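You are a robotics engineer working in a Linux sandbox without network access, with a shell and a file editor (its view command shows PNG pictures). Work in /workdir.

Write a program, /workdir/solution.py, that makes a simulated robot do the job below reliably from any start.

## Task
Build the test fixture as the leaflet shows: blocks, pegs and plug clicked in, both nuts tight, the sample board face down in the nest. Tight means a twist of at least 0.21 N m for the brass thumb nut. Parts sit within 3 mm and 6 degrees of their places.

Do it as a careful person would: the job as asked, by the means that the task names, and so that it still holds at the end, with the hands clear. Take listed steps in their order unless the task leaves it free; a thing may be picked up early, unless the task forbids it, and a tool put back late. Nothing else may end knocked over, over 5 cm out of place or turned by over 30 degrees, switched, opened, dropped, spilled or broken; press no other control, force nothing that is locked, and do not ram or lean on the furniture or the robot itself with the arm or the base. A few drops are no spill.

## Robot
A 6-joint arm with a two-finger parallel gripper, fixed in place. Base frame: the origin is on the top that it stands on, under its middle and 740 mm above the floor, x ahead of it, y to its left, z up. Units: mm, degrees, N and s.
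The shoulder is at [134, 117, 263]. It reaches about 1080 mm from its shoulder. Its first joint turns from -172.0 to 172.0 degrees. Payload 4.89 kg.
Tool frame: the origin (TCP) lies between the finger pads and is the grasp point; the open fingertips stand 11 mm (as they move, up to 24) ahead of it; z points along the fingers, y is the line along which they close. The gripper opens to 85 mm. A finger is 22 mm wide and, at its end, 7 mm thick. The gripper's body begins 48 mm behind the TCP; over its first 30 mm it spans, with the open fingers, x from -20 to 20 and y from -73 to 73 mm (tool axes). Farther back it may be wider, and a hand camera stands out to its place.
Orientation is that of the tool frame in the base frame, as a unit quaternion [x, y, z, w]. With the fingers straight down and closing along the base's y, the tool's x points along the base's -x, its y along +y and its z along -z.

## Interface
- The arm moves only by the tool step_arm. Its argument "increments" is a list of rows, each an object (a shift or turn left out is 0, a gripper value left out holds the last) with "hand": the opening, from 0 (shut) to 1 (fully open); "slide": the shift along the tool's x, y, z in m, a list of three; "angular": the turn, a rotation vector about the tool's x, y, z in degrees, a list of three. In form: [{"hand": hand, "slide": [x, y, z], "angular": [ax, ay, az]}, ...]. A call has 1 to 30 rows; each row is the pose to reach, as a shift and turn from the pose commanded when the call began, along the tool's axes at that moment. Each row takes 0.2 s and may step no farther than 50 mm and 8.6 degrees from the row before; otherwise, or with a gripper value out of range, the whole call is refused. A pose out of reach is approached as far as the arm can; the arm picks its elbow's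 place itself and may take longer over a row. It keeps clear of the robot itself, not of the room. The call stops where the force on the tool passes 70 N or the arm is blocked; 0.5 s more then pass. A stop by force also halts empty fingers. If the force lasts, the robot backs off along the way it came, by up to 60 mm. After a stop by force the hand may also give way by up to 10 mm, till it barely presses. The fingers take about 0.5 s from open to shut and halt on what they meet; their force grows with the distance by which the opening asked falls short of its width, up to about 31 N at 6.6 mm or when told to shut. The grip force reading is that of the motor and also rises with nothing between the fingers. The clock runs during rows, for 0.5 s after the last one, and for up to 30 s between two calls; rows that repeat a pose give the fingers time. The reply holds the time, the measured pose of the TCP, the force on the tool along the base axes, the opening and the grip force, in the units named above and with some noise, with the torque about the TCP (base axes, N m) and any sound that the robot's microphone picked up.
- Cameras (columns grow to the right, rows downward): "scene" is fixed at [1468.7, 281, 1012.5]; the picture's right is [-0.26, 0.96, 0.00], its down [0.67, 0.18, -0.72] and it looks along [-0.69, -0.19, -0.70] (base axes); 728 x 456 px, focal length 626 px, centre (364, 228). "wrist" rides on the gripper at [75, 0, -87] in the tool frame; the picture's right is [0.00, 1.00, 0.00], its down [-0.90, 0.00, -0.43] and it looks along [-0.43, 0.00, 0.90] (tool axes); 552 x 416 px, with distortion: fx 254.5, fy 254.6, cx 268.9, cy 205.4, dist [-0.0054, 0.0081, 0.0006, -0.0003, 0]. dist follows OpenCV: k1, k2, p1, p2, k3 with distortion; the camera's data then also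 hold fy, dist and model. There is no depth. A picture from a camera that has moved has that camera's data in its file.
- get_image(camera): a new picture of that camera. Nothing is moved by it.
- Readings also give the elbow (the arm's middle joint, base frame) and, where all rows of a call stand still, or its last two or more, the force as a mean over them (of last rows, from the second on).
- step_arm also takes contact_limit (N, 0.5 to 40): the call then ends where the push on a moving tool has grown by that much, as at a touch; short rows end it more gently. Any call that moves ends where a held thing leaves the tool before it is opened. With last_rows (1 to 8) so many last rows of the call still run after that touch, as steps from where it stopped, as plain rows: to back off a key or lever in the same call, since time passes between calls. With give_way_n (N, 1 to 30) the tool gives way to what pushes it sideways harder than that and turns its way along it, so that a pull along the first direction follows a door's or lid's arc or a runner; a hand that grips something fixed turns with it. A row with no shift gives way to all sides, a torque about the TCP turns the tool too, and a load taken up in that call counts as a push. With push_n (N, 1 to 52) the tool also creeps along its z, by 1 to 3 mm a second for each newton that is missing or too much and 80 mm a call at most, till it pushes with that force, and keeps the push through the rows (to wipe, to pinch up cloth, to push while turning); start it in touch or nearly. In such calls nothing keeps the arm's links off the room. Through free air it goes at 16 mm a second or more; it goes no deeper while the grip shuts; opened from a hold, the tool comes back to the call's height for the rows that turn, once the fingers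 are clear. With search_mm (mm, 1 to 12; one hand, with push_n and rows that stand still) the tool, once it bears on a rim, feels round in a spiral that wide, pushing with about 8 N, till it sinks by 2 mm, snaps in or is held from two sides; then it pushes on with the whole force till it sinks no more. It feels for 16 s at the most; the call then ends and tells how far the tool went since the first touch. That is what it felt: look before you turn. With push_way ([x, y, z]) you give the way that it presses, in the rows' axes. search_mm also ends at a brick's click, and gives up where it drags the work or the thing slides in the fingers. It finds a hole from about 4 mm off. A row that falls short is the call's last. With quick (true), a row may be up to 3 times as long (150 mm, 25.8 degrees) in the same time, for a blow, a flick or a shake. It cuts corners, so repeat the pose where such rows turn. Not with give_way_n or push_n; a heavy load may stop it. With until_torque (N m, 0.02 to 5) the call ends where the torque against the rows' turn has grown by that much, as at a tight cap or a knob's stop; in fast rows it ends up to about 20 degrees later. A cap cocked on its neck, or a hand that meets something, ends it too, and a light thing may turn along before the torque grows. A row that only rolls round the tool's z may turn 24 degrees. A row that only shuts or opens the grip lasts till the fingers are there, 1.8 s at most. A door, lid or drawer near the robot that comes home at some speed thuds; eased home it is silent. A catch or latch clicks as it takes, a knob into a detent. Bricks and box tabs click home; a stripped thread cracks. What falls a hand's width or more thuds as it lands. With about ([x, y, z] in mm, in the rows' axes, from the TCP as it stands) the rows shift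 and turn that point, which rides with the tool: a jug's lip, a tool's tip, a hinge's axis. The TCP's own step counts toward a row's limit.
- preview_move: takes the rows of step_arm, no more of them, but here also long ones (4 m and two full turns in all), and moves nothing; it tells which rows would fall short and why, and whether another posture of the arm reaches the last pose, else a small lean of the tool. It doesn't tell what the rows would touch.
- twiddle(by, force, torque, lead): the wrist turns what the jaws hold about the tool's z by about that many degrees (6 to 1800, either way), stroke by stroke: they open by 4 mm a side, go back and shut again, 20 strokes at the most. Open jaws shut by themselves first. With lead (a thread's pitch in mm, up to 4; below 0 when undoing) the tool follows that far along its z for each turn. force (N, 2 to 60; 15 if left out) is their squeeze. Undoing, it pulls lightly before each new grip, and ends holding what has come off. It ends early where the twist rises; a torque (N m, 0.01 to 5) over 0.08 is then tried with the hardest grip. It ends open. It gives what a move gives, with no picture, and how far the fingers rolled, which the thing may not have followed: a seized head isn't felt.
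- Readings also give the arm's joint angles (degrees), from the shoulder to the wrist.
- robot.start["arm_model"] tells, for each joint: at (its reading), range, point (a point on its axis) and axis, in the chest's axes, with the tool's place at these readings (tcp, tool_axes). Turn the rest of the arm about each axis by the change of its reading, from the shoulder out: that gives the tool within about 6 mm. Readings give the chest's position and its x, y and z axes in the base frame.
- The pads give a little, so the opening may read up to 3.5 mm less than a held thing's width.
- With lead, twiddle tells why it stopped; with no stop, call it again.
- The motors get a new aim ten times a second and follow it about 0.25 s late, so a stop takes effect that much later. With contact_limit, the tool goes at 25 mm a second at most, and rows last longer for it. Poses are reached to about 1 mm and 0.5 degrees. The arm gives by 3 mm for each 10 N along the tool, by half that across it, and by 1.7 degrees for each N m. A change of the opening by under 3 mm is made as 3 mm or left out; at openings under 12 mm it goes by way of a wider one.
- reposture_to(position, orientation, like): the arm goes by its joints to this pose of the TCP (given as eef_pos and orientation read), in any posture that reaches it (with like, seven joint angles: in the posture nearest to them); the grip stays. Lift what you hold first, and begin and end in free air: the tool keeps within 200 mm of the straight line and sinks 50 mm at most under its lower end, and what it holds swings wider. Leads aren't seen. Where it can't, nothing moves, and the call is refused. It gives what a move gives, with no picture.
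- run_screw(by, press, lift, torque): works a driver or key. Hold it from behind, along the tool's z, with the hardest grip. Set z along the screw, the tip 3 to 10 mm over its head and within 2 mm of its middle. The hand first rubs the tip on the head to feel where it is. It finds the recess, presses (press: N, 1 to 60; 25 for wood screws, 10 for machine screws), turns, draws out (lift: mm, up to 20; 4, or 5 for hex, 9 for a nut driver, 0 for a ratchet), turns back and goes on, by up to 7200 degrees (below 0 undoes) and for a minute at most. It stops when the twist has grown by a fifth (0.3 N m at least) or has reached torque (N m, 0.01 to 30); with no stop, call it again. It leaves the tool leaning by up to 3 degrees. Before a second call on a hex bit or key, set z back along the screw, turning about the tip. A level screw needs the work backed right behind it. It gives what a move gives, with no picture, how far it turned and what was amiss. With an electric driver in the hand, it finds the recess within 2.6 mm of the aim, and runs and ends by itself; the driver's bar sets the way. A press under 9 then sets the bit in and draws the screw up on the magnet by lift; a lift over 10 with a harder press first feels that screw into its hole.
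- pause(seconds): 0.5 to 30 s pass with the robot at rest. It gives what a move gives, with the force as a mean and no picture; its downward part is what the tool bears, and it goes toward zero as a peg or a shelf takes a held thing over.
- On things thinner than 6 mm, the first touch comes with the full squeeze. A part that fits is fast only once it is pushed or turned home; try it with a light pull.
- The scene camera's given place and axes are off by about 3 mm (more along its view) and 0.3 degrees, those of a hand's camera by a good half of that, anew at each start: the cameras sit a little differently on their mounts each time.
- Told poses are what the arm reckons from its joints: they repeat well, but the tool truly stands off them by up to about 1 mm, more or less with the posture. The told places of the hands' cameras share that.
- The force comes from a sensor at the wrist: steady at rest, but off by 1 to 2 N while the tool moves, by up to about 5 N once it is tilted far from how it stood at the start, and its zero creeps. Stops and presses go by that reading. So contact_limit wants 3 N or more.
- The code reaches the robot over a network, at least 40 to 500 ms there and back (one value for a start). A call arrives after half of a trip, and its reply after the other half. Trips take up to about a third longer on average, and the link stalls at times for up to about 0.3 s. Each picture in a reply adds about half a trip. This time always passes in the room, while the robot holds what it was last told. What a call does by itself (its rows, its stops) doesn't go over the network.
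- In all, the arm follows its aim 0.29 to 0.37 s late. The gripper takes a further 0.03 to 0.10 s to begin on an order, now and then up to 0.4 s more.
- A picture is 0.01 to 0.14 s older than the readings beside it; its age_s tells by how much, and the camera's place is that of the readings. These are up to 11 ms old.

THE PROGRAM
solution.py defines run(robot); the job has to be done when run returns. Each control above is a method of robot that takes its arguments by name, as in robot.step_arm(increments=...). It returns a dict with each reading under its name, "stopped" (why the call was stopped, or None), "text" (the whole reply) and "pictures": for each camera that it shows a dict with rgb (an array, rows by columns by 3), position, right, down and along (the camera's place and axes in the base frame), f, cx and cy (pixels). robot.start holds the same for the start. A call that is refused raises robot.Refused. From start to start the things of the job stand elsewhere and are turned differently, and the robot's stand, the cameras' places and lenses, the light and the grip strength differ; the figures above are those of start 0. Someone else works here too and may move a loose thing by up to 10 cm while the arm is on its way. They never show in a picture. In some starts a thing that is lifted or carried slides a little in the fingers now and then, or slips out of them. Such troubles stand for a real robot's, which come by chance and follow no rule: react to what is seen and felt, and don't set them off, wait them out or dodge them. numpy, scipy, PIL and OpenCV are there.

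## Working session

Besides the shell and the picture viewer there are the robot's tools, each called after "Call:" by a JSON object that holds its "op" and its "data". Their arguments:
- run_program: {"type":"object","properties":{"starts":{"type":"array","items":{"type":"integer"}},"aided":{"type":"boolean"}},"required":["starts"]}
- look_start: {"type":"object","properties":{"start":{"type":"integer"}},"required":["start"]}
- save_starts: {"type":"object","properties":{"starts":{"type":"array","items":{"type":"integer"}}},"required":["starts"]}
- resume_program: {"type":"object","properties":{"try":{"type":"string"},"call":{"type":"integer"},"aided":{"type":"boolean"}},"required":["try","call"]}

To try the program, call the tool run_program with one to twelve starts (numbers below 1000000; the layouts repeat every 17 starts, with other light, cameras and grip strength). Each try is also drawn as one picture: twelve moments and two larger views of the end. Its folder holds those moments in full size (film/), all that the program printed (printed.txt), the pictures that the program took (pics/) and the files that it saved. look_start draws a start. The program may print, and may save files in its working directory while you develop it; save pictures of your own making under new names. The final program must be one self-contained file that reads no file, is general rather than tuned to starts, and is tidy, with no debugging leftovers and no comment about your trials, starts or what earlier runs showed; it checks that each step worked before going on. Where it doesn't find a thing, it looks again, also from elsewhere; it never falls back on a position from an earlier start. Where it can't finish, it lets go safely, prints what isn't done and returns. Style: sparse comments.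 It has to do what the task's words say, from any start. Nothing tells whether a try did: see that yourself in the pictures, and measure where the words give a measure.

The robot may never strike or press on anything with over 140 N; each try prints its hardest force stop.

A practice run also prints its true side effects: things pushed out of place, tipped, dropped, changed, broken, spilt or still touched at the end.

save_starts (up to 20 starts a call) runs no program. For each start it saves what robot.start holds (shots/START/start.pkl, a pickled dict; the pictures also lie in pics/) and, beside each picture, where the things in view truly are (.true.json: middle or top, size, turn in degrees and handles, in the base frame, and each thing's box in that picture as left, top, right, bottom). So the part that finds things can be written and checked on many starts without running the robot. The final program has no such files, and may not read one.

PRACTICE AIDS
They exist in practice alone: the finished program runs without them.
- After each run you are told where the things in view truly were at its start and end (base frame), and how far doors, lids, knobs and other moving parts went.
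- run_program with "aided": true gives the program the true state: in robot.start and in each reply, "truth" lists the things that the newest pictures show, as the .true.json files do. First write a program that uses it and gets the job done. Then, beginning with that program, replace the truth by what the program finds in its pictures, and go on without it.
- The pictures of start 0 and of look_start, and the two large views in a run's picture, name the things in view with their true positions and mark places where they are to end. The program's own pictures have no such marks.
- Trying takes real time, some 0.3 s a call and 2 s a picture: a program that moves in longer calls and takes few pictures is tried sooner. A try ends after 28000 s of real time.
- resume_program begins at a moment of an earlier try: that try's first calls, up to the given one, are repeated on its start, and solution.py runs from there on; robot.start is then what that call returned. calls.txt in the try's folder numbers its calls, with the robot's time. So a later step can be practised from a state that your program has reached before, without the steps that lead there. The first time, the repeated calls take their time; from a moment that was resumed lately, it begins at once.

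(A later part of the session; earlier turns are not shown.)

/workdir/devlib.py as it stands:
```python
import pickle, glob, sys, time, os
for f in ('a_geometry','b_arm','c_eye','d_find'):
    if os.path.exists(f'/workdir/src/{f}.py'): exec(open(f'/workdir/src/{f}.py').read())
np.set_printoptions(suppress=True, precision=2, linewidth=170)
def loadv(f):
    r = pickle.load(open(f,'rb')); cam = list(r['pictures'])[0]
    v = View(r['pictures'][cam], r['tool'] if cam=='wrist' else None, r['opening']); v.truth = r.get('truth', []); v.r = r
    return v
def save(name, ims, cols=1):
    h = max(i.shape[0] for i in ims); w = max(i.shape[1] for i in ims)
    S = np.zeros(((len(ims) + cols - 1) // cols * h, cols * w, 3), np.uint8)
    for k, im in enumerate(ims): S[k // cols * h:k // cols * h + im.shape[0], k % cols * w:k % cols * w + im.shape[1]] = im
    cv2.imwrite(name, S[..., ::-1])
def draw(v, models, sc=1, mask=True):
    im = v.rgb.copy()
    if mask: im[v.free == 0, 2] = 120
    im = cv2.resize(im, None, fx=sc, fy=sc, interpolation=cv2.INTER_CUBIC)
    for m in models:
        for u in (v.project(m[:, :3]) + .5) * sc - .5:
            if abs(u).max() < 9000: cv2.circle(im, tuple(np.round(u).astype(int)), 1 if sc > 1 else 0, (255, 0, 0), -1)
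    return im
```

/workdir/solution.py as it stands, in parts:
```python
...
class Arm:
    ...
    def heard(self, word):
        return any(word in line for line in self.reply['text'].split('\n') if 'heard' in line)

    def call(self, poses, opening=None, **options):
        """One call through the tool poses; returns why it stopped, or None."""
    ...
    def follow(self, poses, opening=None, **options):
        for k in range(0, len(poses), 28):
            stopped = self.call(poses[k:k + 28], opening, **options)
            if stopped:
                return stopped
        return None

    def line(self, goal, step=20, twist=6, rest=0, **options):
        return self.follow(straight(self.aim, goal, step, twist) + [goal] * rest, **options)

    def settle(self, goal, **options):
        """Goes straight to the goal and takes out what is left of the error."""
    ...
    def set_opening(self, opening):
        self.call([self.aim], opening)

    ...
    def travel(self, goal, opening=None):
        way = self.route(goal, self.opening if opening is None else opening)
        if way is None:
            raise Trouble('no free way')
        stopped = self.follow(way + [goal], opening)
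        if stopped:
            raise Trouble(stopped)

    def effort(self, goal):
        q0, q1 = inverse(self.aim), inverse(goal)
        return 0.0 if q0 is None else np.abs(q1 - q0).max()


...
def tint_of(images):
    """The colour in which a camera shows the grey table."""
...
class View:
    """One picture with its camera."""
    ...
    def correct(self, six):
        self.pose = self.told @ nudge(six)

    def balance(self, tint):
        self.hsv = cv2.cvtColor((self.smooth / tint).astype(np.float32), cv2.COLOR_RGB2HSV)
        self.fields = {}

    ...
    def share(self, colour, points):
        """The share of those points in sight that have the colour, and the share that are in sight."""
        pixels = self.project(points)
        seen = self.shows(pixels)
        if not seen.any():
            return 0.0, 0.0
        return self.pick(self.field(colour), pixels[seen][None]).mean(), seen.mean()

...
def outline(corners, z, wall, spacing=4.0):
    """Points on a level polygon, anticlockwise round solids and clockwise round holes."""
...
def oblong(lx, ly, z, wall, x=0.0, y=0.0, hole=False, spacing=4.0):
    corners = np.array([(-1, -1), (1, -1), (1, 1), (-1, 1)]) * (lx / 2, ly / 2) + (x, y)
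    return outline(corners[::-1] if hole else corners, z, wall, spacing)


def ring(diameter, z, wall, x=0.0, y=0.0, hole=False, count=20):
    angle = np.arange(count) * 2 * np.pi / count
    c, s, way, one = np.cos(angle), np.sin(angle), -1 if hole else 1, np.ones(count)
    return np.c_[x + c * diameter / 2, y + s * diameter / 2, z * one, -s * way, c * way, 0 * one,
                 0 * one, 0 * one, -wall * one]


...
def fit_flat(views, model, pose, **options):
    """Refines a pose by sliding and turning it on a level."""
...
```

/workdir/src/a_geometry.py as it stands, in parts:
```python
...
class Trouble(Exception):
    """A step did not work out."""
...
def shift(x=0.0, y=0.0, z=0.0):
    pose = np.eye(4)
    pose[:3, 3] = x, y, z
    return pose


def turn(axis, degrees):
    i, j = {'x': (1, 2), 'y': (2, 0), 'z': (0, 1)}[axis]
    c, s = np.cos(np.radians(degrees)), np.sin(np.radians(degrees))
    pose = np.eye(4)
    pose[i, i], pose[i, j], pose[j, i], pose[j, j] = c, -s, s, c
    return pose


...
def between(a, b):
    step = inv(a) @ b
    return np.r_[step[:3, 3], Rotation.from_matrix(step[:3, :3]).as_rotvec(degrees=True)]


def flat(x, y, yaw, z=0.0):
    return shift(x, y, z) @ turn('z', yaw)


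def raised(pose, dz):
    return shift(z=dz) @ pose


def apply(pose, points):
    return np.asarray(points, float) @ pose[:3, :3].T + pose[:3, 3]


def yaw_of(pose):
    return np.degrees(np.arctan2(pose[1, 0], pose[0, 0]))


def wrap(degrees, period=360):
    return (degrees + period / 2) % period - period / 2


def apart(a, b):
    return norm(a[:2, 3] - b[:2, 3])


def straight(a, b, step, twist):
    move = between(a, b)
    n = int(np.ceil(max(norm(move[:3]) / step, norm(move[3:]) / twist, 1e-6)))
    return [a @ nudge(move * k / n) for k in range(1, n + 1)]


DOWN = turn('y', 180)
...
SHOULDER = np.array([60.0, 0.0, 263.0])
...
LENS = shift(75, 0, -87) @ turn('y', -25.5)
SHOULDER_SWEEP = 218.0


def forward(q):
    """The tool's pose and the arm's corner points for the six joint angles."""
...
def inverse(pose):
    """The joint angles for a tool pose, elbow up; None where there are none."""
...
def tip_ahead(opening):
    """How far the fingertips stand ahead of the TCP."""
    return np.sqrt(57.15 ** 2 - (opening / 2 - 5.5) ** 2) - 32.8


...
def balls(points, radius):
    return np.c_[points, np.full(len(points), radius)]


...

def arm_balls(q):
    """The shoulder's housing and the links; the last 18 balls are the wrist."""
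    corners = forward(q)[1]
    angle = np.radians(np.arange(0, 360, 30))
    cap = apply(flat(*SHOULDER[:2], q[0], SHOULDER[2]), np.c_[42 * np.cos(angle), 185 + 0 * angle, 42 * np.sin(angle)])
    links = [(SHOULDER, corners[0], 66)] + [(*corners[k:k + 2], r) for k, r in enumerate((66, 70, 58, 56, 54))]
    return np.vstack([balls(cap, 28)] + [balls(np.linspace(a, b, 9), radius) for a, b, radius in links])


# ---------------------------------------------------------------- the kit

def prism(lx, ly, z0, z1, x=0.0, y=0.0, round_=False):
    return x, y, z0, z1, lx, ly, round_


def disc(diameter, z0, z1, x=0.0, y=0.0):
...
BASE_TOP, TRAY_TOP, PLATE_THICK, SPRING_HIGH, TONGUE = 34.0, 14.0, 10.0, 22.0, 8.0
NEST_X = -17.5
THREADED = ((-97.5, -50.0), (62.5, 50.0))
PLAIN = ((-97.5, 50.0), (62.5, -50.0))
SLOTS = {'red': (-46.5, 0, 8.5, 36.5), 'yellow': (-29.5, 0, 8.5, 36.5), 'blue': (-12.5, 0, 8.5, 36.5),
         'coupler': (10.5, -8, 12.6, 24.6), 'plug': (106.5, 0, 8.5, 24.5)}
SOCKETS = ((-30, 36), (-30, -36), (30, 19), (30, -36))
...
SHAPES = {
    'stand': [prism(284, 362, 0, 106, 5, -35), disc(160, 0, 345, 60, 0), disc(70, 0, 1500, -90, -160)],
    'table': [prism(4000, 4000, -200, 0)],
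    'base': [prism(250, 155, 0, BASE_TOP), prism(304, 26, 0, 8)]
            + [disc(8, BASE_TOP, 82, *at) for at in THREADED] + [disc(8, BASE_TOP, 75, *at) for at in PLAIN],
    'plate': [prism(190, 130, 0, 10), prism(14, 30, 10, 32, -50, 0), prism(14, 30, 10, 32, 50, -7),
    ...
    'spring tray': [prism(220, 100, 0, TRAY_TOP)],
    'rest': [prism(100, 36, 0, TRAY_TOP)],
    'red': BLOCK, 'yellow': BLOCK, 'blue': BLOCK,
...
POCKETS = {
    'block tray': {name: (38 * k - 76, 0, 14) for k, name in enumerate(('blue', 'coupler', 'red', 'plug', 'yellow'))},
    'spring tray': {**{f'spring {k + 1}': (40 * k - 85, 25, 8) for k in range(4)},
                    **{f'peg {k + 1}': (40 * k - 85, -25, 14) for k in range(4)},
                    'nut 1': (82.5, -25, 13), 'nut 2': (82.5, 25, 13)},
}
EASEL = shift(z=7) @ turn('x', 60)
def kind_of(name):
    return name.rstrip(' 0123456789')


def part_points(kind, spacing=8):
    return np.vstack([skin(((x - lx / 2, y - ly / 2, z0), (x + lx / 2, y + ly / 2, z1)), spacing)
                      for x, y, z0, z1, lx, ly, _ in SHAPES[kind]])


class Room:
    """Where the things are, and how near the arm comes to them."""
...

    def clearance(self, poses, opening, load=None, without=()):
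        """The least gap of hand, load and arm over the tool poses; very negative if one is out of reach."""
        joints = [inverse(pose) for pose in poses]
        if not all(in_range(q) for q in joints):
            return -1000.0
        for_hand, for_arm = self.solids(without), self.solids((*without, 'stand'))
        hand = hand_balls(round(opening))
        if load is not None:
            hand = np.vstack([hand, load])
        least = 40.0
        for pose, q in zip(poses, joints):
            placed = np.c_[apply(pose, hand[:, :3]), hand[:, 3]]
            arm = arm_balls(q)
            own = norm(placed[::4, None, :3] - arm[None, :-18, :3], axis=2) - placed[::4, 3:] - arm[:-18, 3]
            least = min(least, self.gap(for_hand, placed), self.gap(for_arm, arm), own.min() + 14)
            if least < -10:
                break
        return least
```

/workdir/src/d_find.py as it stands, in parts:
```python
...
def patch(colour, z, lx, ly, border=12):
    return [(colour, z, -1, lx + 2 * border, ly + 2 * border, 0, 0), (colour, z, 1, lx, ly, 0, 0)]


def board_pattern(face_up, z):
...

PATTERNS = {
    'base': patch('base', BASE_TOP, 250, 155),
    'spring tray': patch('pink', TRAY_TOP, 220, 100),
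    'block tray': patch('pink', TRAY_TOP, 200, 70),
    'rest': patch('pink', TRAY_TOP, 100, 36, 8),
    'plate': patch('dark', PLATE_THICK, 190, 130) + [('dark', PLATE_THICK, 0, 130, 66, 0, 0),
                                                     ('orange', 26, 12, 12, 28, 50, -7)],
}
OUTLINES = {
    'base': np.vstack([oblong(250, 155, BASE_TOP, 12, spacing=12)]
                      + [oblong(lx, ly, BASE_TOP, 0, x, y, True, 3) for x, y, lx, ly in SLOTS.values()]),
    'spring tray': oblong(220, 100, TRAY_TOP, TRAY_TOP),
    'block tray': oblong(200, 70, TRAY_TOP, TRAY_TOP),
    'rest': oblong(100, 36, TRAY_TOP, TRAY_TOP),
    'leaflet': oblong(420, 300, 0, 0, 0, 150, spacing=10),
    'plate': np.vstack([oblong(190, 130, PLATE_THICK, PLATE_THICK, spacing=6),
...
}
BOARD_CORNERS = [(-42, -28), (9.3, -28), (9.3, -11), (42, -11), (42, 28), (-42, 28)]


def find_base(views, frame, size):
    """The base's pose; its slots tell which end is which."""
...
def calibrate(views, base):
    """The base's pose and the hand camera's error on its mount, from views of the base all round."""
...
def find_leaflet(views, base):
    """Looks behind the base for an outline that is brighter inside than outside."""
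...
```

```bash
cd /workdir && python - <<'E'
p='src/a_geometry.py'; s=open(p).read()
s=s.replace('SHOULDER_SWEEP = 218.0\n','')
a=s.index('def arm_balls'); b=s.index('# ---------------------------------------------------------------- the kit')
s=s[:a]+'''def arm_balls(q):
    """The links; the last 18 balls are the wrist."""
    corners = forward(q)[1]
    return np.vstack([balls(np.linspace(*corners[k:k + 2], 9), radius) for k, radius in enumerate((62, 70, 58, 56, 54))])


def housing_balls(waist):
    """The shoulder's housing, which stands out to the arm's left."""
    angle = np.radians(np.arange(0, 360, 30))
    cap = np.c_[42 * np.cos(angle), np.full(12, 185), 42 * np.sin(angle)]
    frame = shift(*SHOULDER) @ turn('z', waist)
    return np.vstack([balls(apply(frame, cap), 28), balls(apply(frame, [(0, y, 0) for y in range(0, 135, 22)]), 66)])


'''+s[b:]
s=s.replace('''            arm = arm_balls(q)
            own = norm(placed[::4, None, :3] - arm[None, :-18, :3], axis=2) - placed[::4, 3:] - arm[:-18, 3]
            least = min(least, self.gap(for_hand, placed), self.gap(for_arm, arm), own.min() + 14)
''','''            arm = arm_balls(q)
            body = np.vstack([housing_balls(q[0]), arm[:-18]])
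            own = norm(placed[::4, None, :3] - body[:, :3], axis=2) - placed[::4, 3:] - body[:, 3]
            least = min(least, self.gap(for_hand, placed), self.gap(for_arm, arm[1:]), own.min() + 14)
''')
s=s.replace('''    def clearance(self, poses''','''    def off(self, names, margin=0):
        """A test for points that do not lie over the named things."""
        def test(points):
            free = True
            for name in names:
                if name in self.at:
                    x, y, _, _, lx, ly, _ = SHAPES[kind_of(name)][0]
                    local = apply(inv(self.at[name]), points)
                    free &= (np.abs(local[..., :2] - (x, y)) > (lx / 2 + margin, ly / 2 + margin)).any(axis=-1)
            return free & np.ones(points.shape[:-1], bool)
        return test

    def clearance(self, poses''')
s+='''

def shoulder_gap(leaflet, waists=range(-170, 171, 5)):
    """How near the shoulder's housing comes to the leaflet at these angles of the first joint."""
    alone = Room()
    alone.at = {'leaflet': leaflet}
    return alone.gap(alone.solids(), np.vstack([housing_balls(waist) for waist in waists]))
'''
open(p,'w').write(s)
E
cat > src/e_bench.py <<'E'


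# ---------------------------------------------------------------- keeping track of the bench

class Bench:
    """Looks at the things and keeps the room's model up to date."""

    def __init__(self, robot):
        self.robot, self.room = robot, Room()
        self.arm, self.at = Arm(robot, self.room), self.room.at
        self.lens_error, self.tint = np.zeros(6), None
        self.in_tray = {name: tray for tray, pockets in POCKETS.items() for name in pockets}
        self.done = []

    def snap(self):
        picture = self.robot.get_image(camera='wrist')['pictures']['wrist']
        view = View(picture, self.arm.pose, self.arm.opening)
        if self.tint is None:
            self.tint = tint_of([view.rgb])
        view.correct(self.lens_error)
        view.balance(self.tint)
        return view

    def viewpoint(self, point, distance, headings, tilts=(0, 10, 20, 30, 45)):
        """A free tool pose from which the hand's camera sees the point; headings count from the base's."""
        options = []
        for heading, tilt in product(headings, tilts):
            tool = turn('z', yaw_of(self.at['base']) + heading) @ DOWN @ turn('y', tilt)
            eye = tool @ LENS @ turn('y', 14)
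            goal = shift(*(point - apply(eye, (0, 0, distance)))) @ tool
            options.append((10 * abs(tilt) + self.arm.effort(goal), goal))
        options.sort(key=lambda option: option[0])
        return next((goal for _, goal in options if self.room.clearance([goal], 0) > 10), None)

    def look(self, point, distance, headings=range(0, 360, 45), **options):
        goal = self.viewpoint(point, distance, headings, **options)
        if goal is None:
            raise Trouble('no place to look from')
        self.arm.travel(goal, 0)
        return self.snap()

    def overview(self, x, y=20):
        return self.look(apply(self.at['base'], (x, y, 0)), 440, (90, -90))

    def first_look(self):
        """Finds base and leaflet with the scene camera, then looks closer on the side away from the robot."""
        picture = self.robot.start['pictures']['scene']
        for height in (0, 340, 460, 580):
            if height:
                self.arm.line(raised(self.arm.aim, max(height - self.arm.aim[2, 3], 20)), step=30)
                picture = self.robot.get_image(camera='scene')['pictures']['scene']
            scene = View(picture)
            base, score = match([scene], PATTERNS['base'], np.eye(4), (1800, 1800), range(0, 180, 5), 5.0)
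            if score > 0.7:
                break
        if score < 0.4:
            raise Trouble('the base is not in sight')
        base = base @ turn('z', 0 if inv(base)[1, 3] > 0 else 180)
        self.at['base'] = base = fit_flat([scene], OUTLINES['base'], base, reaches=(8, 6, 3, 2))[0]
        self.at['leaflet'] = leaflet = find_leaflet([scene], base)[0]
        if self.arm.aim[2, 3] < 330:
            self.arm.line(raised(self.arm.aim, 340 - self.arm.aim[2, 3]), step=30)
        for y in range(20, 200, 30):
            goal = self.viewpoint(apply(base, (270 + y, y, 0)), 440, (90, -90))
            if goal is not None and shoulder_gap(leaflet, inverse(goal)[:1]) > 8:
                break
        view = self.overview(270 + y, y)
        seen, quality = fit_flat([view], OUTLINES['base'], base, reaches=(10, 6, 3, 2))
        if quality > 0.6:
            self.at['base'], scene.pose = seen, seen @ inv(base) @ scene.pose
        self.at['leaflet'] = find_leaflet([scene, view], self.at['base'])[0]
        self.find_things([view], ('spring tray', 'plate'), strict=False)
        return view

    def measure_base(self, far):
        """Measures the base and the hand camera's mounting, and finds the loose things."""
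        for x in (0, 60, -60):
            views = [far, self.overview(x)]
            self.at['base'], score = find_base(views[1:], self.at['base'], (120, 120))
            middle = apply(self.at['base'], (0, 0, BASE_TOP))
            close = []
            for heading in (90, 0, 180, -90):
                if len(close) < 3 and self.viewpoint(middle, 230, (heading,), (-10, 0)) is not None:
                    close.append(self.look(middle, 230, (heading,), tilts=(-10, 0)))
            views.append(self.overview(-270))
            self.tint = tint_of([view.rgb for view in views])
            for view in views:
                view.balance(self.tint)
            self.at['base'], self.lens_error, quality = calibrate(views + close, self.at['base'])
            if score > 0.7 and quality > 0.7:
                return views
        raise Trouble('the base could not be measured')

    def find_things(self, views, names, strict=True):
        for name in names:
            others = [other for other in ('base', 'spring tray', 'block tray') if other != name]
            others = others[:2] if name == 'spring tray' and False else others
            period = 360 if name in ('plate', 'board') else 180
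            pose, score = match(views, PATTERNS[name], self.at['base'], (1200, 700), range(0, period, 5), 3.0,
                                self.room.off(others))
            if score > LEAST_SCORE[name]:
                pose = raised(pose, TRAY_TOP + 2) if name == 'board' else pose
                pose = fit_flat(views, OUTLINES[name], pose)[0]
                if name in POCKETS:
                    pose = max((pose, pose @ turn('z', 180)), key=lambda way: self.filling(name, way, views))
                self.move_to(name, pose)
            elif strict:
                raise Trouble(f'the {name} is not in sight')

    def filling(self, tray, pose, views):
        """How well the colours on a tray agree with the parts that should be in it."""
        return sum(np.prod(view.share(CORES[kind_of(name)][0], apply(pose @ shift(*POCKETS[tray][name]), core(name))))
                   for name, holder in self.in_tray.items() if holder == tray for view in views)

    def move_to(self, name, pose):
        self.at[name] = pose
        for part, tray in self.in_tray.items():
            if tray == name:
                self.at[part] = pose @ shift(*POCKETS[tray][part])

    def survey(self, names):
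        """Looks over the whole bench again."""
        here = apply(inv(self.at['base']), self.arm.aim[:3, 3])[0]
        views = [self.overview(x) for x in sorted((-270, 0, 290), key=lambda x: abs(x - here))]
        self.find_things(views, names)

    def confirm(self, name, view):
        """Corrects a part's pose from a close view; False if it is not where it was."""
        thing = self.in_tray.get(name, name)
        pose, quality = fit_flat([view], self.outline_of(thing), self.at[thing], reaches=(8, 4, 2, 2))
        if quality < 0.55:
            return False
        self.move_to(thing, pose)
        return thing == name or view.share('pink', apply(self.at[name], core(name)))[0] < 0.4

    def outline_of(self, name):
        if name == 'board' and self.at[name][2, 2] < 0:
            return OUTLINES['back']
        return OUTLINES[name]
E
python - <<'E'
p='/workdir/src/e_bench.py'; s=open(p).read()
s=s.replace("            others = others[:2] if name == 'spring tray' and False else others\n","")
open(p,'w').write(s)
p='/workdir/src/d_find.py'; s=open(p).read()
s=s.replace('''BOARD_CORNERS = [(-42, -28), (9.3, -28), (9.3, -11), (42, -11), (42, 28), (-42, 28)]
''','''LEAST_SCORE = {'spring tray': 0.3, 'block tray': 0.3, 'rest': -1, 'plate': 0.6, 'board': 0.55}

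# a part's colour, and the radius and heights of a core that shows it
CORES = {'red': ('red', 3, 4, 12), 'yellow': ('yellow', 3, 4, 12), 'blue': ('blue', 3, 4, 12),
         'coupler': ('orange', 4, 15, 17), 'plug': ('plug', 5, 12, 30), 'spring': ('spring', 4, 10, 20),
         'peg': ('peg', 3, 8, 14), 'nut': ('nut', 8, 8, 14)}


def core(name):
    _, radius, low, high = CORES[kind_of(name)]
    return np.vstack([ring(2 * radius, z, 0, count=8)[:, :3] for z in np.linspace(low, high, 3)])
''')
s=s.replace('''PATTERNS = {
''','''BOARD_CORNERS = [(-42, -28), (9.3, -28), (9.3, -11), (42, -11), (42, 28), (-42, 28)]
PATTERNS = {
    'board': board_pattern(True, TRAY_TOP + 4),
''')
s=s.replace('''OUTLINES = {
''','''OUTLINES = {
    'board': outline(BOARD_CORNERS, 2, 4, 3),
    'back': outline(BOARD_CORNERS[::-1], -2, -4, 3),
''')
open(p,'w').write(s)
E
cat > src/f_job.py <<'E'


# ---------------------------------------------------------------- the job

# width across the jaws, and height of the fingertips over the part's seat
HOLDS = {'red': (44, 2), 'yellow': (44, 2), 'blue': (44, 2), 'coupler': (32, 2), 'plug': (34, 10),
         'peg': (14, 2), 'spring': (16, 9), 'nut': (27.5, 4), 'plate': (14, 16), 'board': (56, 0)}
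WAYS_ROUND = {'peg': range(0, 360, 90), 'spring': range(0, 360, 30), 'nut': range(0, 360, 30)}
PITCH, TIGHT = 1.25, 0.35


def grip(width, tips, yaw=0.0, tilt=0.0, depth=0.0):
    """The tool's pose on a part, with the middle of the fingertips `depth` beyond the point `tips`."""
    return shift(*tips) @ turn('z', yaw) @ DOWN @ turn('y', tilt) @ shift(z=depth - tip_ahead(width))


def upright_grips(kind):
    """The ways to take an upright part from above, each with a cost."""
    width, height = HOLDS[kind]
    if kind == 'plate':
        return [(abs(tilt), grip(width, (-50, 0, height), yaw, tilt)) for yaw in (90, -90) for tilt in (0, 10, -10, 20, -20)]
    offsets = (0,) if kind in ('spring', 'nut') else (0, 1.2, -1.2, 2.4, -2.4)
    return [(abs(tilt) + abs(offset),
             turn('z', yaw) @ grip(width, (offset, 0, height + 11 * abs(np.sin(np.radians(tilt)))), 0, tilt))
            for yaw in WAYS_ROUND.get(kind, (0, 180)) for offset in offsets for tilt in (0, 8, -8, 16, -16, 25, -25)]


def way_in(tool, length=60):
    return [tool @ shift(z=-back) for back in (0, length / 4, length / 2, length)]


class Job(Bench):
    def __init__(self, robot):
        super().__init__(robot)
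        self.held = None
        self.leaflet_home = None

    def plan(self, name, grips, goals):
        """The cheapest grip that is clear both at the part and at one of the goals, and that goal."""
        width, place = HOLDS[kind_of(name)][0], self.at[name]
        options = [(cost + self.arm.effort(place @ hold, goal @ hold) / 100, k, goal)
                   for (k, (cost, hold)), goal in product(enumerate(grips), goals)]
        at_part, best, choice = {}, -0.5, None
        for cost, k, goal in sorted(options, key=lambda option: option[0])[:400]:
            hold = grips[k][1]
            if cost < np.inf and k not in at_part:
                at_part[k] = self.clear(name, place @ hold, width, 10)
            if cost < np.inf and at_part[k] > best:
                gap = min(at_part[k], self.clear(name, goal @ hold, width, 6))
                if gap > best + 0.1:
                    best, choice = gap, (hold, goal)
                if gap > 1.2:
                    break
        if choice is None:
            raise Trouble(f'no room to take the {name}')
        return choice

    def clear(self, name, tool, width, slack):
        return min(self.room.clearance(way_in(tool), width + slack, without=(name,)),
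                   self.room.clearance([tool, raised(tool, 70)], width, without=(name,)))

    def fetch(self, name, grips, goals, away=70):
        """Looks at a part from close by, takes it and lifts it; returns the goal that suits the grip."""
        width = HOLDS[kind_of(name)][0]
        for _ in range(5):
            hold, goal = self.plan(name, grips, goals)
            before = self.at[name]
            self.arm.travel(before @ hold @ shift(z=-away), width + 12)
            if not self.confirm(name, self.snap()):
                self.search(name)
            elif apart(before, self.at[name]) < 8 and self.clear(name, self.at[name] @ hold, width, 10) > -0.5:
                break
        else:
            raise Trouble(f'the {name} was not found')
        tool = self.at[name] @ hold
        self.arm.line(tool @ shift(z=-32), opening=width + 10)
        self.arm.settle(tool, contact_limit=8)
        self.arm.set_opening(0)
        if not -4 < self.arm.opening - width < 2:
            self.let_go(width + 10)
            raise Trouble(f'the {name} was not gripped')
        self.hold(name, inv(self.arm.pose) @ self.at[name])
        start = self.arm.aim
        self.arm.follow([raised(start, dz) for dz in (3, 6, 10, 14, 20, 30, 45, 60, 70)])
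        return goal

    def search(self, name):
        self.survey([self.in_tray.get(name, name)])

    def hold(self, name, in_hand):
        self.held, self.in_hand = name, in_hand
        self.arm.load = balls(apply(in_hand, part_points(kind_of(name))), 0)
        self.at.pop(name, None)
        self.in_tray.pop(name, None)

    def let_go(self, opening, place=None, back=70):
        if self.held:
            self.at[self.held] = self.arm.pose @ self.in_hand if place is None else place
        self.held = self.arm.load = None
        self.arm.set_opening(opening)
        start = self.arm.aim
        self.arm.follow([start @ shift(z=-back * share) for share in (0.05, 0.12, 0.25, 0.45, 0.7, 1)])

    def carry(self, goal, above):
        """Brings the held part over its goal; returns the tool's pose for the part at the goal."""
        self.arm.travel(raised(goal @ inv(self.in_hand), above))
        self.check_hold()
        return goal @ inv(self.in_hand)

    def check_hold(self):
        self.snap()

    def push(self, force, search):
        down = self.arm.aim[2, :3] * -1
        options = {'push_way': down.tolist()} if down[2] < 0.999 else {}
        if search:
            options['search_mm'] = search
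        self.arm.call([self.arm.aim] * 3, push_n=force, **options)

    def height_over(self, tool):
        return self.arm.pose[2, 3] - tool[2, 3]

    def click_in(self, name, place):
        kind = kind_of(name)
        ways = [place @ turn('z', yaw) for yaw in WAYS_ROUND.get(kind, (0, 180))]
        if kind != 'peg':
            ways = [min(ways, key=lambda way: abs(wrap(yaw_of(way) - yaw_of(self.at[name]))))]
        goal = self.fetch(name, upright_grips(kind), ways)
        for search, force in ((3, 30), (5, 36), (7, 42)):
            tool = self.carry(goal, 30)
            self.arm.settle(raised(tool, TONGUE + 2), contact_limit=10)
            self.push(force, search)
            if self.arm.heard('snap') and self.height_over(tool) < 2.5:
                self.let_go(HOLDS[kind][0] + 6, goal)
                return
            self.arm.line(raised(self.arm.aim, 25), step=5)
        raise Trouble(f'the {name} did not click in')

    def lower(self, tool, start, limit, force):
        """Lowers the held part over posts or between guides, feeling for the way if it lands on them."""
        self.arm.settle(raised(tool, start), contact_limit=limit)
        for search in (2, 3, 5, 0):
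            self.arm.line(shift(*self.arm.aim[:2, 3] - tool[:2, 3], -3) @ tool, step=4, contact_limit=limit)
            if self.height_over(tool) < 2:
                return True
            if search:
                self.push(force, search)
        self.arm.line(raised(self.arm.aim, start + 15 - self.height_over(tool)), step=5)
        return False

    def thread_on(self, name, place, start, limit, force):
        """Lowers a spring or the plate over the posts."""
        kind = kind_of(name)
        goal = self.fetch(name, upright_grips(kind), [place @ turn('z', yaw) for yaw in WAYS_ROUND.get(kind, (0,))])
        for _ in range(2):
            if self.lower(self.carry(goal, start + 15), start, limit, force):
                self.let_go(HOLDS[kind][0] + 10, goal)
                return
        raise Trouble(f'the {name} did not go down over the posts')

    def screw_on(self, name, place):
        width = HOLDS['nut'][0]
        grips = [(cost, hold) for cost, hold in upright_grips('nut') if cost == 0]
        goal = self.fetch(name, grips, [place @ turn('z', yaw) for yaw in WAYS_ROUND['nut']])
        tool = self.carry(goal, 35)
        self.arm.settle(raised(tool, 19), contact_limit=8)
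        self.push(6, 2)
        height = self.height_over(tool)
        if height > 13:
            raise Trouble(f'the {name} did not find its post')
        self.at[name], self.held, self.arm.load = goal, None, None
        seated = flat(*self.arm.pose[:2, 3], 0, tool[2, 3]) @ DOWN
        self.tighten(name, seated @ turn('z', -inverse(seated)[5]), height)
        self.let_go(width + 10)

    def tighten(self, name, seated, height):
        """Turns the gripped nut down in strokes; `seated` is the tool on the tight nut, its last joint at 0."""
        def tool(roll, turned):
            return raised(seated, max(height - PITCH * turned / 360, 0)) @ turn('z', roll)

        width = HOLDS['nut'][0]
        roll = inverse(self.arm.aim)[5]
        low = high = roll
        while low > -165 and self.room.clearance([tool(low - 5, 1e4)], width + 10, without=(name,)) > 1:
            low -= 5
        while high < 165 and self.room.clearance([tool(high + 5, 1e4)], width + 10, without=(name,)) > 1:
            high += 5
        turned, snug = 0.0, False
        while turned < (height / PITCH + 5) * 360:
            if high - roll < (6 if snug else 30):
                self.arm.set_opening(width + 10)
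                self.arm.follow([tool(angle, turned) for angle in np.linspace(roll, low, 17)[1:]] + [tool(low, turned)])
                self.arm.set_opening(0)
                roll = low
                if abs(self.arm.opening - width) > 3:
                    raise Trouble(f'the {name} is no longer in the fingers')
            if snug:
                self.arm.call([tool(roll + 4, turned)] * 2)
            else:
                angles = np.linspace(roll, high, int((high - roll) / 16) + 2)[1:]
                snug = bool(self.arm.call([tool(angle, turned + angle - roll) for angle in angles], until_torque=0.2))
            now = inverse(self.arm.aim)[5]
            turned, roll = turned + now - roll, now
            print('nut', round(turned), round(roll), self.arm.torque, self.arm.force, self.arm.reply['stopped'])
            if snug and self.arm.torque[2] > TIGHT:
                return
        raise Trouble(f'the {name} does not get tight')

    # ------------------------------------------------------------ the sample board

    def board_to_edge(self):
        """Sets the board on the base with its wide end standing out over the front edge."""
        edge = self.at['base'] @ flat(NEST_X, -65.5, 90, BASE_TOP + 2)
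        grips = [(abs(tilt) / 5, grip(56, (-27, 0, 0), yaw, tilt, depth))
                 for yaw in (0, 180) for tilt in range(-50, 51, 10) for depth in (6,)]
        self.fetch('board', grips, [edge])
        tool = self.carry(edge, 30)
        self.arm.settle(raised(tool, 6), contact_limit=4)
        self.arm.line(raised(tool, -3), step=1.5, contact_limit=4)
        self.let_go(68, edge)

    def turn_board_over(self):
        """Takes the overhanging end from the front, rolls it over and lays it on the table."""
        hold = grip(56, (-28, 0, 0), 180, 76, 11)
        for _ in range(3):
            before = self.at['board']
            self.arm.travel(before @ hold @ shift(z=-45), 68)
            if not self.confirm('board', self.snap()):
                raise Trouble('the board is not at the edge')
            if apart(before, self.at['board']) < 5:
                break
        self.arm.settle(self.at['board'] @ hold, contact_limit=6)
        self.arm.set_opening(0)
        if abs(self.arm.opening - 55) > 3:
            self.let_go(68)
            raise Trouble('the board was not gripped')
        self.hold('board', inv(self.arm.pose) @ self.at['board'])
        self.arm.line(raised(self.arm.aim, 80), step=12)
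        self.check_hold()
        arc, resting = self.lay_down_arc()
        self.arm.travel(raised(arc[0], 40))
        self.check_hold()
        self.arm.settle(raised(arc[0], 6), contact_limit=6)
        self.arm.follow(arc + arc[-1:])
        self.let_go(68, resting)

    def lay_down_arc(self):
        """Tool poses that set the coil end on a free spot and pivot the board flat between the fingers."""
        pivot = apply(self.in_hand, (-28, 0, 0))
        options = []
        for x, y, heading in product(range(-90, 91, 30), (-125, -140), range(0, 360, 15)):
            spot = self.at['base'] @ flat(x, y, heading)
            resting = spot @ shift(z=6) @ turn('y', -5) @ turn('x', 180)
            boards = [spot @ shift(38, 0, 7) @ turn('y', lean) @ shift(-38) @ turn('x', 180) for lean in np.linspace(36, 9, 14)]
            first = boards[0] @ inv(self.in_hand)
            arc = [shift(*apply(board, (-28, 0, 0))) @ shift(*-spot[:3, 3]) @ spot @ turn('y', swing) @ inv(spot)
                   @ shift(*spot[:3, 3]) @ shift(*-first[:3, 3]) @ first @ shift(*-pivot)
                   for board, swing in zip(boards, np.linspace(0, 8, 14))]
            options.append((self.arm.effort(first, arc[-1]) / 20 + abs(x) / 30 + abs(y + 125) / 5, arc, resting))
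        solids = self.room.solids(('table',))
        for cost, arc, resting in sorted(options, key=lambda option: option[0]):
            if (cost < np.inf and self.room.gap(solids, balls(apply(resting, part_points('board')), 0)) > 16
                    and self.room.clearance([raised(arc[0], 40), arc[0], *way_in(arc[-1])], 68, without=('table',)) > 8):
                return arc, resting
        raise Trouble('no room to lay the board down')

    def board_into_nest(self):
        nest = self.at['base'] @ flat(NEST_X, 0, 0, BASE_TOP + SPRING_HIGH + PLATE_THICK + 7) @ turn('x', 180)
        grips = [(abs(tilt), turn('x', 180) @ grip(56, (-6, 0, 0), yaw, tilt, 3)) for yaw in (0, 180) for tilt in (0,)]
        self.fetch('board', grips, [nest])
        self.check_hold()
        if not self.lower(self.carry(nest, 35), 22, 3, 5):
            raise Trouble('the board did not go into the nest')
        self.let_go(64, nest)

    # ------------------------------------------------------------ the leaflet

    def leaflet_spot(self, wish, sweep_gap):
        """The place nearest to the wish that the leaflet can be slid to."""
        base, now = self.at['base'], self.at['leaflet']
        foot = apply(inv(EASEL), oblong(420, 192, 4, 0, 0, 96, spacing=15)[:, :3])
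        points = np.vstack([part_points('leaflet', 25), foot])
        solids = self.room.solids(('table', 'leaflet'))

        def gap(pose):
            return self.room.gap(solids, balls(apply(pose, points), 0))

        steps = product(range(-40, 181, 20), range(-40, 181, 20), range(-30, 16, 5))
        for dx, dy, yaw in sorted(steps, key=lambda step: norm(np.array(step) * (1, 1, 3))):
            middle = wish[:3, 3] + base[:3, :3] @ (dx, dy, 0)
            goal = shift(*middle) @ turn('z', yaw) @ shift(*-wish[:3, 3]) @ wish
            if apply(inv(base) @ goal, foot)[:, 1].max() < 470 and shoulder_gap(goal) > sweep_gap:
                room = 25 if sweep_gap > 0 else 3
                if gap(goal) > room and all(gap(pose) > min(gap(now) - 2, 3) for pose in straight(now, goal, 20, 5)):
                    return goal
        raise Trouble('no room for the leaflet')

    def move_leaflet(self, wish, sweep_gap):
        """Takes the leaflet by its top edge and carries it just over the table."""
        grips = [shift(0, 300, -3) @ turn('x', -90) @ grip(6, (0, 0, 0), yaw, 0, 26) for yaw in (0, 180)]
        hold = min(grips, key=lambda hold: self.arm.effort(self.at['leaflet'] @ hold, wish @ hold))
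        self.arm.travel(self.at['leaflet'] @ hold @ shift(z=-90), 50)
        self.snap()
        goal = self.leaflet_spot(wish, sweep_gap)
        self.arm.line(self.at['leaflet'] @ hold @ shift(z=-45))
        self.arm.settle(self.at['leaflet'] @ hold, contact_limit=5)
        self.snap()
        self.arm.set_opening(0)
        if not 1 < self.arm.opening < 14:
            self.let_go(50, back=90)
            raise Trouble('the leaflet was not gripped')
        self.arm.line(raised(self.arm.aim, 7), step=2)
        self.arm.line(raised(goal @ hold, 7), step=5, twist=1, contact_limit=8)
        self.arm.line(raised(self.arm.aim, -7), step=2, rest=1)
        self.at['leaflet'] = self.arm.pose @ inv(hold)
        self.snap()
        self.let_go(50, back=90)

    # ------------------------------------------------------------ the whole

    def steps(self):
        base = self.at['base']
        plate = base @ shift(NEST_X, 0, BASE_TOP + SPRING_HIGH)
        slot = {name: base @ shift(x, y, BASE_TOP) for name, (x, y, _, _) in SLOTS.items()}
        steps = [(name, self.click_in, slot[name]) for name in ('red', 'yellow', 'blue', 'coupler')]
        steps += [(f'spring {k + 1}', self.thread_on, base @ shift(*post, BASE_TOP), 52, 6, 6)
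                  for k, post in enumerate(sorted(THREADED + PLAIN))]
        steps += [('plate', self.thread_on, plate, 30, 8, 8)]
        steps += [(f'nut {k + 1}', self.screw_on, base @ shift(*post, plate[2, 3] + PLATE_THICK))
                  for k, post in enumerate(THREADED)]
        steps += [(f'peg {k + 1}', self.click_in, plate @ shift(*socket, PLATE_THICK)) for k, socket in enumerate(SOCKETS)]
        return steps + [('plug', self.click_in, slot['plug'])]

    def build(self):
        far = self.first_look()
        if shoulder_gap(self.at['leaflet']) < 3:
            self.leaflet_home = self.at['leaflet']
            self.move_leaflet(self.leaflet_home, 18)
        views = self.measure_base(far)
        self.find_things(views, ('spring tray', 'block tray', 'plate', 'board', 'rest'))
        self.board_to_edge()
        self.turn_board_over()
        for name, step, *arguments in self.steps():
            step(name, *arguments)
            self.done.append(name)
        self.board_into_nest()
        self.look(apply(self.at['base'], (0, 0, 60)), 200)
        if self.leaflet_home is not None:
            self.move_leaflet(self.leaflet_home, -99)


def run(robot):
    Job(robot).build()
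E
cat > src/z_dev.py <<'E'


# ======================= development hooks
import pickle, sys, inspect, traceback, time as _time
np.set_printoptions(suppress=True, precision=2, linewidth=200)
_TRUE = {'red': 'red probe block', 'yellow': 'yellow probe block', 'blue': 'blue probe block', 'coupler': 'coil coupler', 'plate': 'nest plate',
         'board': 'sample board', 'spring': 'green spring', 'peg': 'white guide peg', 'nut': 'brass thumb nut', 'plug': 'plug', 'leaflet': 'leaflet'}
_log = open('log.txt', 'w')
def log(*a):
    print(*a, file=_log); _log.flush()
def _where():
    return '<'.join(f.function for f in inspect.stack()[2:9] if f.function not in ('run', '_run', 'wrapped', 'build', 'call', 'follow', 'line', 'attempt', '<module>', '<listcomp>'))
class _Spy:
    def __init__(self, robot):
        self.robot, self.start, self.Refused, self.n, self.job = robot, robot.start, robot.Refused, 0, None
        self.k = 0
    def step_arm(self, **k):
        r = self.robot.step_arm(**k); self.k += 1
        extra = '; '.join(l for l in r['text'].split('\n') if not l.startswith(('chest', 'elbow', 'joint', 'eef', 'orient', 'wrist_f', 'torque', 'opening', 'grip_f', 'time', 'mean f')))
        log('%d t%.0f' % (self.k, r['time']), _where()[:48], len(k['increments']), {a: b for a, b in k.items() if a != 'increments'} or '', r['eef_pos'], 'F', r['wrist_force'], 'tz', r['torque'][2], 'o', r['opening'], extra)
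        return r
    def pause(self, **k):
        self.k += 1
        return self.robot.pause(**k)
    def get_image(self, camera):
        r = self.robot.get_image(camera=camera); self.n += 1; self.k += 1
        j = self.job; w = _where()
        name = '%03d_%s_%s' % (self.n, w.split('<')[1 if '<' in w else 0], (j.held or '').replace(' ', ''))
        d = dict(r); d.update(tool=j.arm.pose, opening=j.arm.opening, at=dict(j.at), held=j.held, in_hand=getattr(j, 'in_hand', None), lens=j.lens_error, tint=j.tint, in_tray=dict(j.in_tray))
        pickle.dump(d, open(name + '.pkl', 'wb')); cv2.imwrite(name + '.png', r['pictures'][camera]['rgb'][..., ::-1])
        s = ''
        if j.held and 'truth' in r:
            kind = kind_of(j.held); P = j.arm.pose @ j.in_hand
            pts = part_points(kind); mid = apply(P, (pts.min(0) + pts.max(0)) / 2)
            T = [t for t in r['truth'] if _TRUE[kind] in t['name']]
            if T:
                t = min(T, key=lambda t: norm(t['centre'] - mid))
                s = 'HELD %s off(tool) %s tilt %s/%.0f yaw %s/%.0f' % (j.held, j.arm.pose[:3, :3].T @ (t['centre'] - mid), t['tilt'], np.degrees(np.arccos(np.clip(P[2, 2], -1, 1))), t['yaw'], yaw_of(P))
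        log('%d PIC' % self.k, name, s)
        return r
_run = run
_init = Bench.__init__
def _new_init(self, robot):
    robot.job = self; self.held = None; _init(self, robot)
Bench.__init__ = _new_init
_fit = fit
def fit(*a, **k):
    x, q = _fit(*a, **k); log('      fit', _where()[:50], x, '%.2f' % q); return x, q
_match = match
def match(*a, **k):
    p, q = _match(*a, **k); log('      match', _where()[:50], p[:2, 3], '%.0f %.2f' % (yaw_of(p), q)); return p, q
_tinit = Trouble.__init__
def _new_tinit(self, *a):
    log('TROUBLE', a, _where()); _tinit(self, *a)
Trouble.__init__ = _new_tinit
def run(robot):
    try:
        _run(_Spy(robot))
    except Exception:
        print(traceback.format_exc()[-900:]); log(traceback.format_exc())
E
cat > mk.sh <<'E'
#!/bin/sh
cd /workdir; cat src/[a-y]_*.py > solution.py; [ "$1" = final ] || cat src/z_dev.py >> solution.py; python -m pyflakes solution.py 2>/dev/null | grep -v redefinition; python -c "import ast;ast.parse(open('solution.py').read())"
E
chmod +x mk.sh; ./mk.sh; sed -i "s/for f in ('a_geometry','b_arm','c_eye','d_find'):/for f in sorted(os.path.basename(g)[:-3] for g in glob.glob('\/workdir\/src\/[a-y]_*.py')):/" devlib.py; head -4 devlib.py
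```

```text
import pickle, glob, sys, time, os
for f in sorted(os.path.basename(g)[:-3] for g in glob.glob('/workdir/src/[a-y]_*.py')):
    if os.path.exists(f'/workdir/src/{f}.py'): exec(open(f'/workdir/src/{f}.py').read())
np.set_printoptions(suppress=True, precision=2, linewidth=170)
```

```bash
cd /workdir && python - <<'E'
import re
def sub(p,a,b,n=1):
    s=open(p).read(); assert a in s,(p,a); open(p,'w').write(s.replace(a,b) if n==0 else s.replace(a,b,n))
sub('src/a_geometry.py',"'rest': [prism(100, 36, 0, TRAY_TOP)],","'rest': [prism(110, 42, 0, TRAY_TOP)],")
sub('src/a_geometry.py','''def apply(pose''','''def rotation(pose):
    return shift(*-pose[:3, 3]) @ pose


def apply(pose''')
sub('src/d_find.py',"    'rest': patch('pink', TRAY_TOP, 100, 36, 8),\n","")
sub('src/d_find.py',"    'rest': oblong(100, 36, TRAY_TOP, TRAY_TOP),\n","")
sub('src/d_find.py',"'rest': -1, ","")
sub('src/e_bench.py','''        self.at[name] = pose
''','''        self.at[name] = pose
        if name == 'board' and abs(pose[2, 3] - TRAY_TOP - 2) < 1:
            self.at['rest'] = raised(pose, -pose[2, 3])
''')
sub('src/f_job.py',"'plate', 'board', 'rest'))","'plate', 'board'))")
sub('src/f_job.py','''        self.hold(name, inv(self.arm.pose) @ self.at[name])
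''','''        off = between(tool, self.arm.pose)
        self.hold(name, inv(hold @ shift(off[0], 0, off[2]) @ turn('y', off[4])))
''')
sub('src/f_job.py','''            arc = [shift(*apply(board, (-28, 0, 0))) @ shift(*-spot[:3, 3]) @ spot @ turn('y', swing) @ inv(spot)
                   @ shift(*spot[:3, 3]) @ shift(*-first[:3, 3]) @ first @ shift(*-pivot)
''','''            arc = [shift(*apply(board, (-28, 0, 0))) @ rotation(first) @ turn('y', -swing) @ shift(*-pivot)
''')
E
./mk.sh; python - <<'E'
from devlib import *
hold=grip(56,(-28,0,0),180,76,11); first=turn('y',36)@turn('x',180)@hold
print(first[:3,2],(first@turn('y',-8))[:3,2],first[:3,0])
E
```

```text
[ 0.93  0.   -0.37] [ 0.97  0.   -0.24] [-0.37 -0.   -0.93]
```

```bash
cd /workdir && cat > ed.py <<'E'
def sub(p,a,b,n=1):
    p='/workdir/src/'+p
    s=open(p).read(); assert a in s,(p,a); open(p,'w').write(s.replace(a,b) if n==0 else s.replace(a,b,n))
def cut(p,a,b,new):
    p='/workdir/src/'+p
    s=open(p).read(); i=s.index(a); j=s.index(b,i) if b else len(s); open(p,'w').write(s[:i]+new+s[j:])
E
python - <<'E'
from ed import *
sub('f_job.py',"turn('y', -swing)","turn('y', swing)")
sub('f_job.py',"np.linspace(36, 9, 14)","np.linspace(45, 9, 20)")
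sub('f_job.py',"np.linspace(0, 8, 14)","np.linspace(0, 18, 20)")
E
./mk.sh
```

```text
(no output)
```

Call:
{"op": "run_program", "data": {"starts": [0,5], "aided": true}}

```text
start 0: the program ran to its end; ended at 64 s after 20 calls; force stops 0; side effects: none; picture: runs/019_start0/film.png
truly, at the start (base frame, mm): nest plate middle [645.0, 337.0, 16.0], turned 25.0 degrees; green spring middle [683.0, 158.0, 19.0], turned 41.0 degrees; green spring middle [713.0, 184.0, 19.0], turned 41.0 degrees; green spring middle [743.0, 210.0, 19.0], turned 41.0 degrees; green spring middle [774.0, 236.0, 19.0], turned 41.0 degrees; sample board middle [284.0, -3.0, 19.0], turned -61.0 degrees; red probe block middle [318.0, -185.0, 23.0], turned 43.0 degrees; yellow probe block middle [374.0, -134.0, 23.0], turned 43.0 degrees; blue probe block middle [262.0, -236.0, 23.0], turned 43.0 degrees; coil coupler middle [290.0, -211.0, 19.0], turned 43.0 degrees; brass thumb nut middle [842.0, 229.0, 21.0], turned 41.0 degrees; brass thumb nut middle [810.0, 267.0, 21.0], turned 41.0 degrees; white guide peg middle [715.0, 120.0, 18.0], turned 41.0 degrees; white guide peg middle [745.0, 146.0, 18.0], turned 41.0 degrees; white guide peg middle [776.0, 172.0, 18.0], turned 41.0 degrees; white guide peg middle [806.0, 198.0, 18.0], turned 41.0 degrees
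truly, at the end (base frame, mm): nest plate middle [645.0, 337.0, 16.0], turned 25.0 degrees; green spring middle [683.0, 158.0, 19.0], turned 41.0 degrees; green spring middle [713.0, 184.0, 19.0], turned 41.0 degrees; green spring middle [743.0, 210.0, 19.0], turned 41.0 degrees; green spring middle [774.0, 236.0, 19.0], turned 41.0 degrees; sample board middle [283.0, -3.0, 19.0], turned -60.0 degrees; red probe block middle [318.0, -185.0, 23.0], turned 43.0 degrees; yellow probe block middle [374.0, -134.0, 23.0], turned 43.0 degrees; blue probe block middle [262.0, -236.0, 23.0], turned 43.0 degrees; coil coupler middle [290.0, -211.0, 19.0], turned 43.0 degrees; brass thumb nut middle [842.0, 229.0, 21.0], turned 41.0 degrees; brass thumb nut middle [810.0, 267.0, 21.0], turned 41.0 degrees; white guide peg middle [715.0, 120.0, 18.0], turned 41.0 degrees; white guide peg middle [745.0, 146.0, 18.0], turned 41.0 degrees; white guide peg middle [776.0, 172.0, 18.0], turned 41.0 degrees; white guide peg middle [806.0, 198.0, 18.0], turned 41.0 degrees
Traceback (most recent call last):
  File "solution.py", line 1274, in run
    _run(_Spy(robot))
    ~~~~^^^^^^^^^^^^^
  File "solution.py", line 1216, in run
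    Job(robot).build()
    ~~~~~~~~~~~~~~~~^^
  File "solution.py", line 1204, in build
    self.board_to_edge()
    ~~~~~~~~~~~~~~~~~~^^
  File "solution.py", line 1080, in board_to_edge
    self.fetch('board', grips, [edge])
    ~~~~~~~~~~^^^^^^^^^^^^^^^^^^^^^^^^
  File "solution.py", line 948, in fetch
    self.arm.follow([raised(start, dz) for dz in (3, 6, 10, 14, 20, 30, 45, 60, 70)])
    ~~~~~~~~~~~~~~~^^^^^^^^^^^^^^^^^^^^^^^^^^^^^^^^^^^^^^^^^^^^^^^^^^^^^^^^^^^^^^^^^^
  File "solution.py", line 349, in follow
    stopped = self.call(poses[k:k + 28], opening, **options)
  File "solution.py", line 342, in call
    raise Lost('it left the fingers')
<run_path>.Lost: it left the fingers

start 5: the program ran to its end; ended at 13 s after 3 calls; force stops 0; side effects: none; picture: runs/019_start5/film.png
truly, at the start (base frame, mm): nest plate middle [654.0, 379.0, 16.0], turned 73.0 degrees; green spring middle [662.0, 114.0, 19.0], turned 43.0 degrees; green spring middle [691.0, 141.0, 19.0], turned 43.0 degrees; green spring middle [720.0, 169.0, 19.0], turned 43.0 degrees; green spring middle [749.0, 196.0, 19.0], turned 43.0 degrees; sample board middle [227.0, -99.0, 19.0], turned -40.0 degrees; red probe block middle [437.0, -157.0, 23.0], turned 39.0 degrees; yellow probe block middle [496.0, -109.0, 23.0], turned 39.0 degrees; blue probe block middle [378.0, -205.0, 23.0], turned 39.0 degrees; coil coupler middle [407.0, -181.0, 19.0], turned 39.0 degrees; brass thumb nut middle [818.0, 191.0, 21.0], turned 43.0 degrees; brass thumb nut middle [784.0, 228.0, 21.0], turned 43.0 degrees; white guide peg middle [696.0, 77.0, 18.0], turned 43.0 degrees; white guide peg middle [725.0, 105.0, 18.0], turned 43.0 degrees; white guide peg middle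 [754.0, 132.0, 18.0], turned 43.0 degrees; white guide peg middle [783.0, 159.0, 18.0], turned 43.0 degrees
truly, at the end (base frame, mm): nest plate middle [654.0, 379.0, 16.0], turned 73.0 degrees; green spring middle [662.0, 114.0, 19.0], turned 43.0 degrees; green spring middle [691.0, 141.0, 19.0], turned 43.0 degrees; green spring middle [720.0, 169.0, 19.0], turned 43.0 degrees; green spring middle [749.0, 196.0, 19.0], turned 43.0 degrees; sample board middle [227.0, -99.0, 19.0], turned -40.0 degrees; red probe block middle [437.0, -157.0, 23.0], turned 39.0 degrees; yellow probe block middle [496.0, -109.0, 23.0], turned 39.0 degrees; blue probe block middle [378.0, -205.0, 23.0], turned 39.0 degrees; coil coupler middle [407.0, -181.0, 19.0], turned 39.0 degrees; brass thumb nut middle [818.0, 191.0, 21.0], turned 43.0 degrees; brass thumb nut middle [784.0, 228.0, 21.0], turned 43.0 degrees; white guide peg middle [696.0, 77.0, 18.0], turned 43.0 degrees; white guide peg middle [725.0, 105.0, 18.0], turned 43.0 degrees; white guide peg middle [754.0, 132.0, 18.0], turned 43.0 degrees; white guide peg middle [783.0, 159.0, 18.0], turned 43.0 degrees
Traceback (most recent call last):
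  File "solution.py", line 1274, in run
    _run(_Spy(robot))
    ~~~~^^^^^^^^^^^^^
  File "solution.py", line 1216, in run
    Job(robot).build()
    ~~~~~~~~~~~~~~~~^^
  File "solution.py", line 1201, in build
    self.move_leaflet(self.leaflet_home, 18)
    ~~~~~~~~~~~~~~~~~^^^^^^^^^^^^^^^^^^^^^^^
  File "solution.py", line 1165, in move_leaflet
    self.arm.travel(self.at['leaflet'] @ hold @ shift(z=-90), 50)
    ~~~~~~~~~~~~~~~^^^^^^^^^^^^^^^^^^^^^^^^^^^^^^^^^^^^^^^^^^^^^^
  File "solution.py", line 408, in travel
    raise Trouble(stopped)
<run_path>.Trouble: out of reach
```

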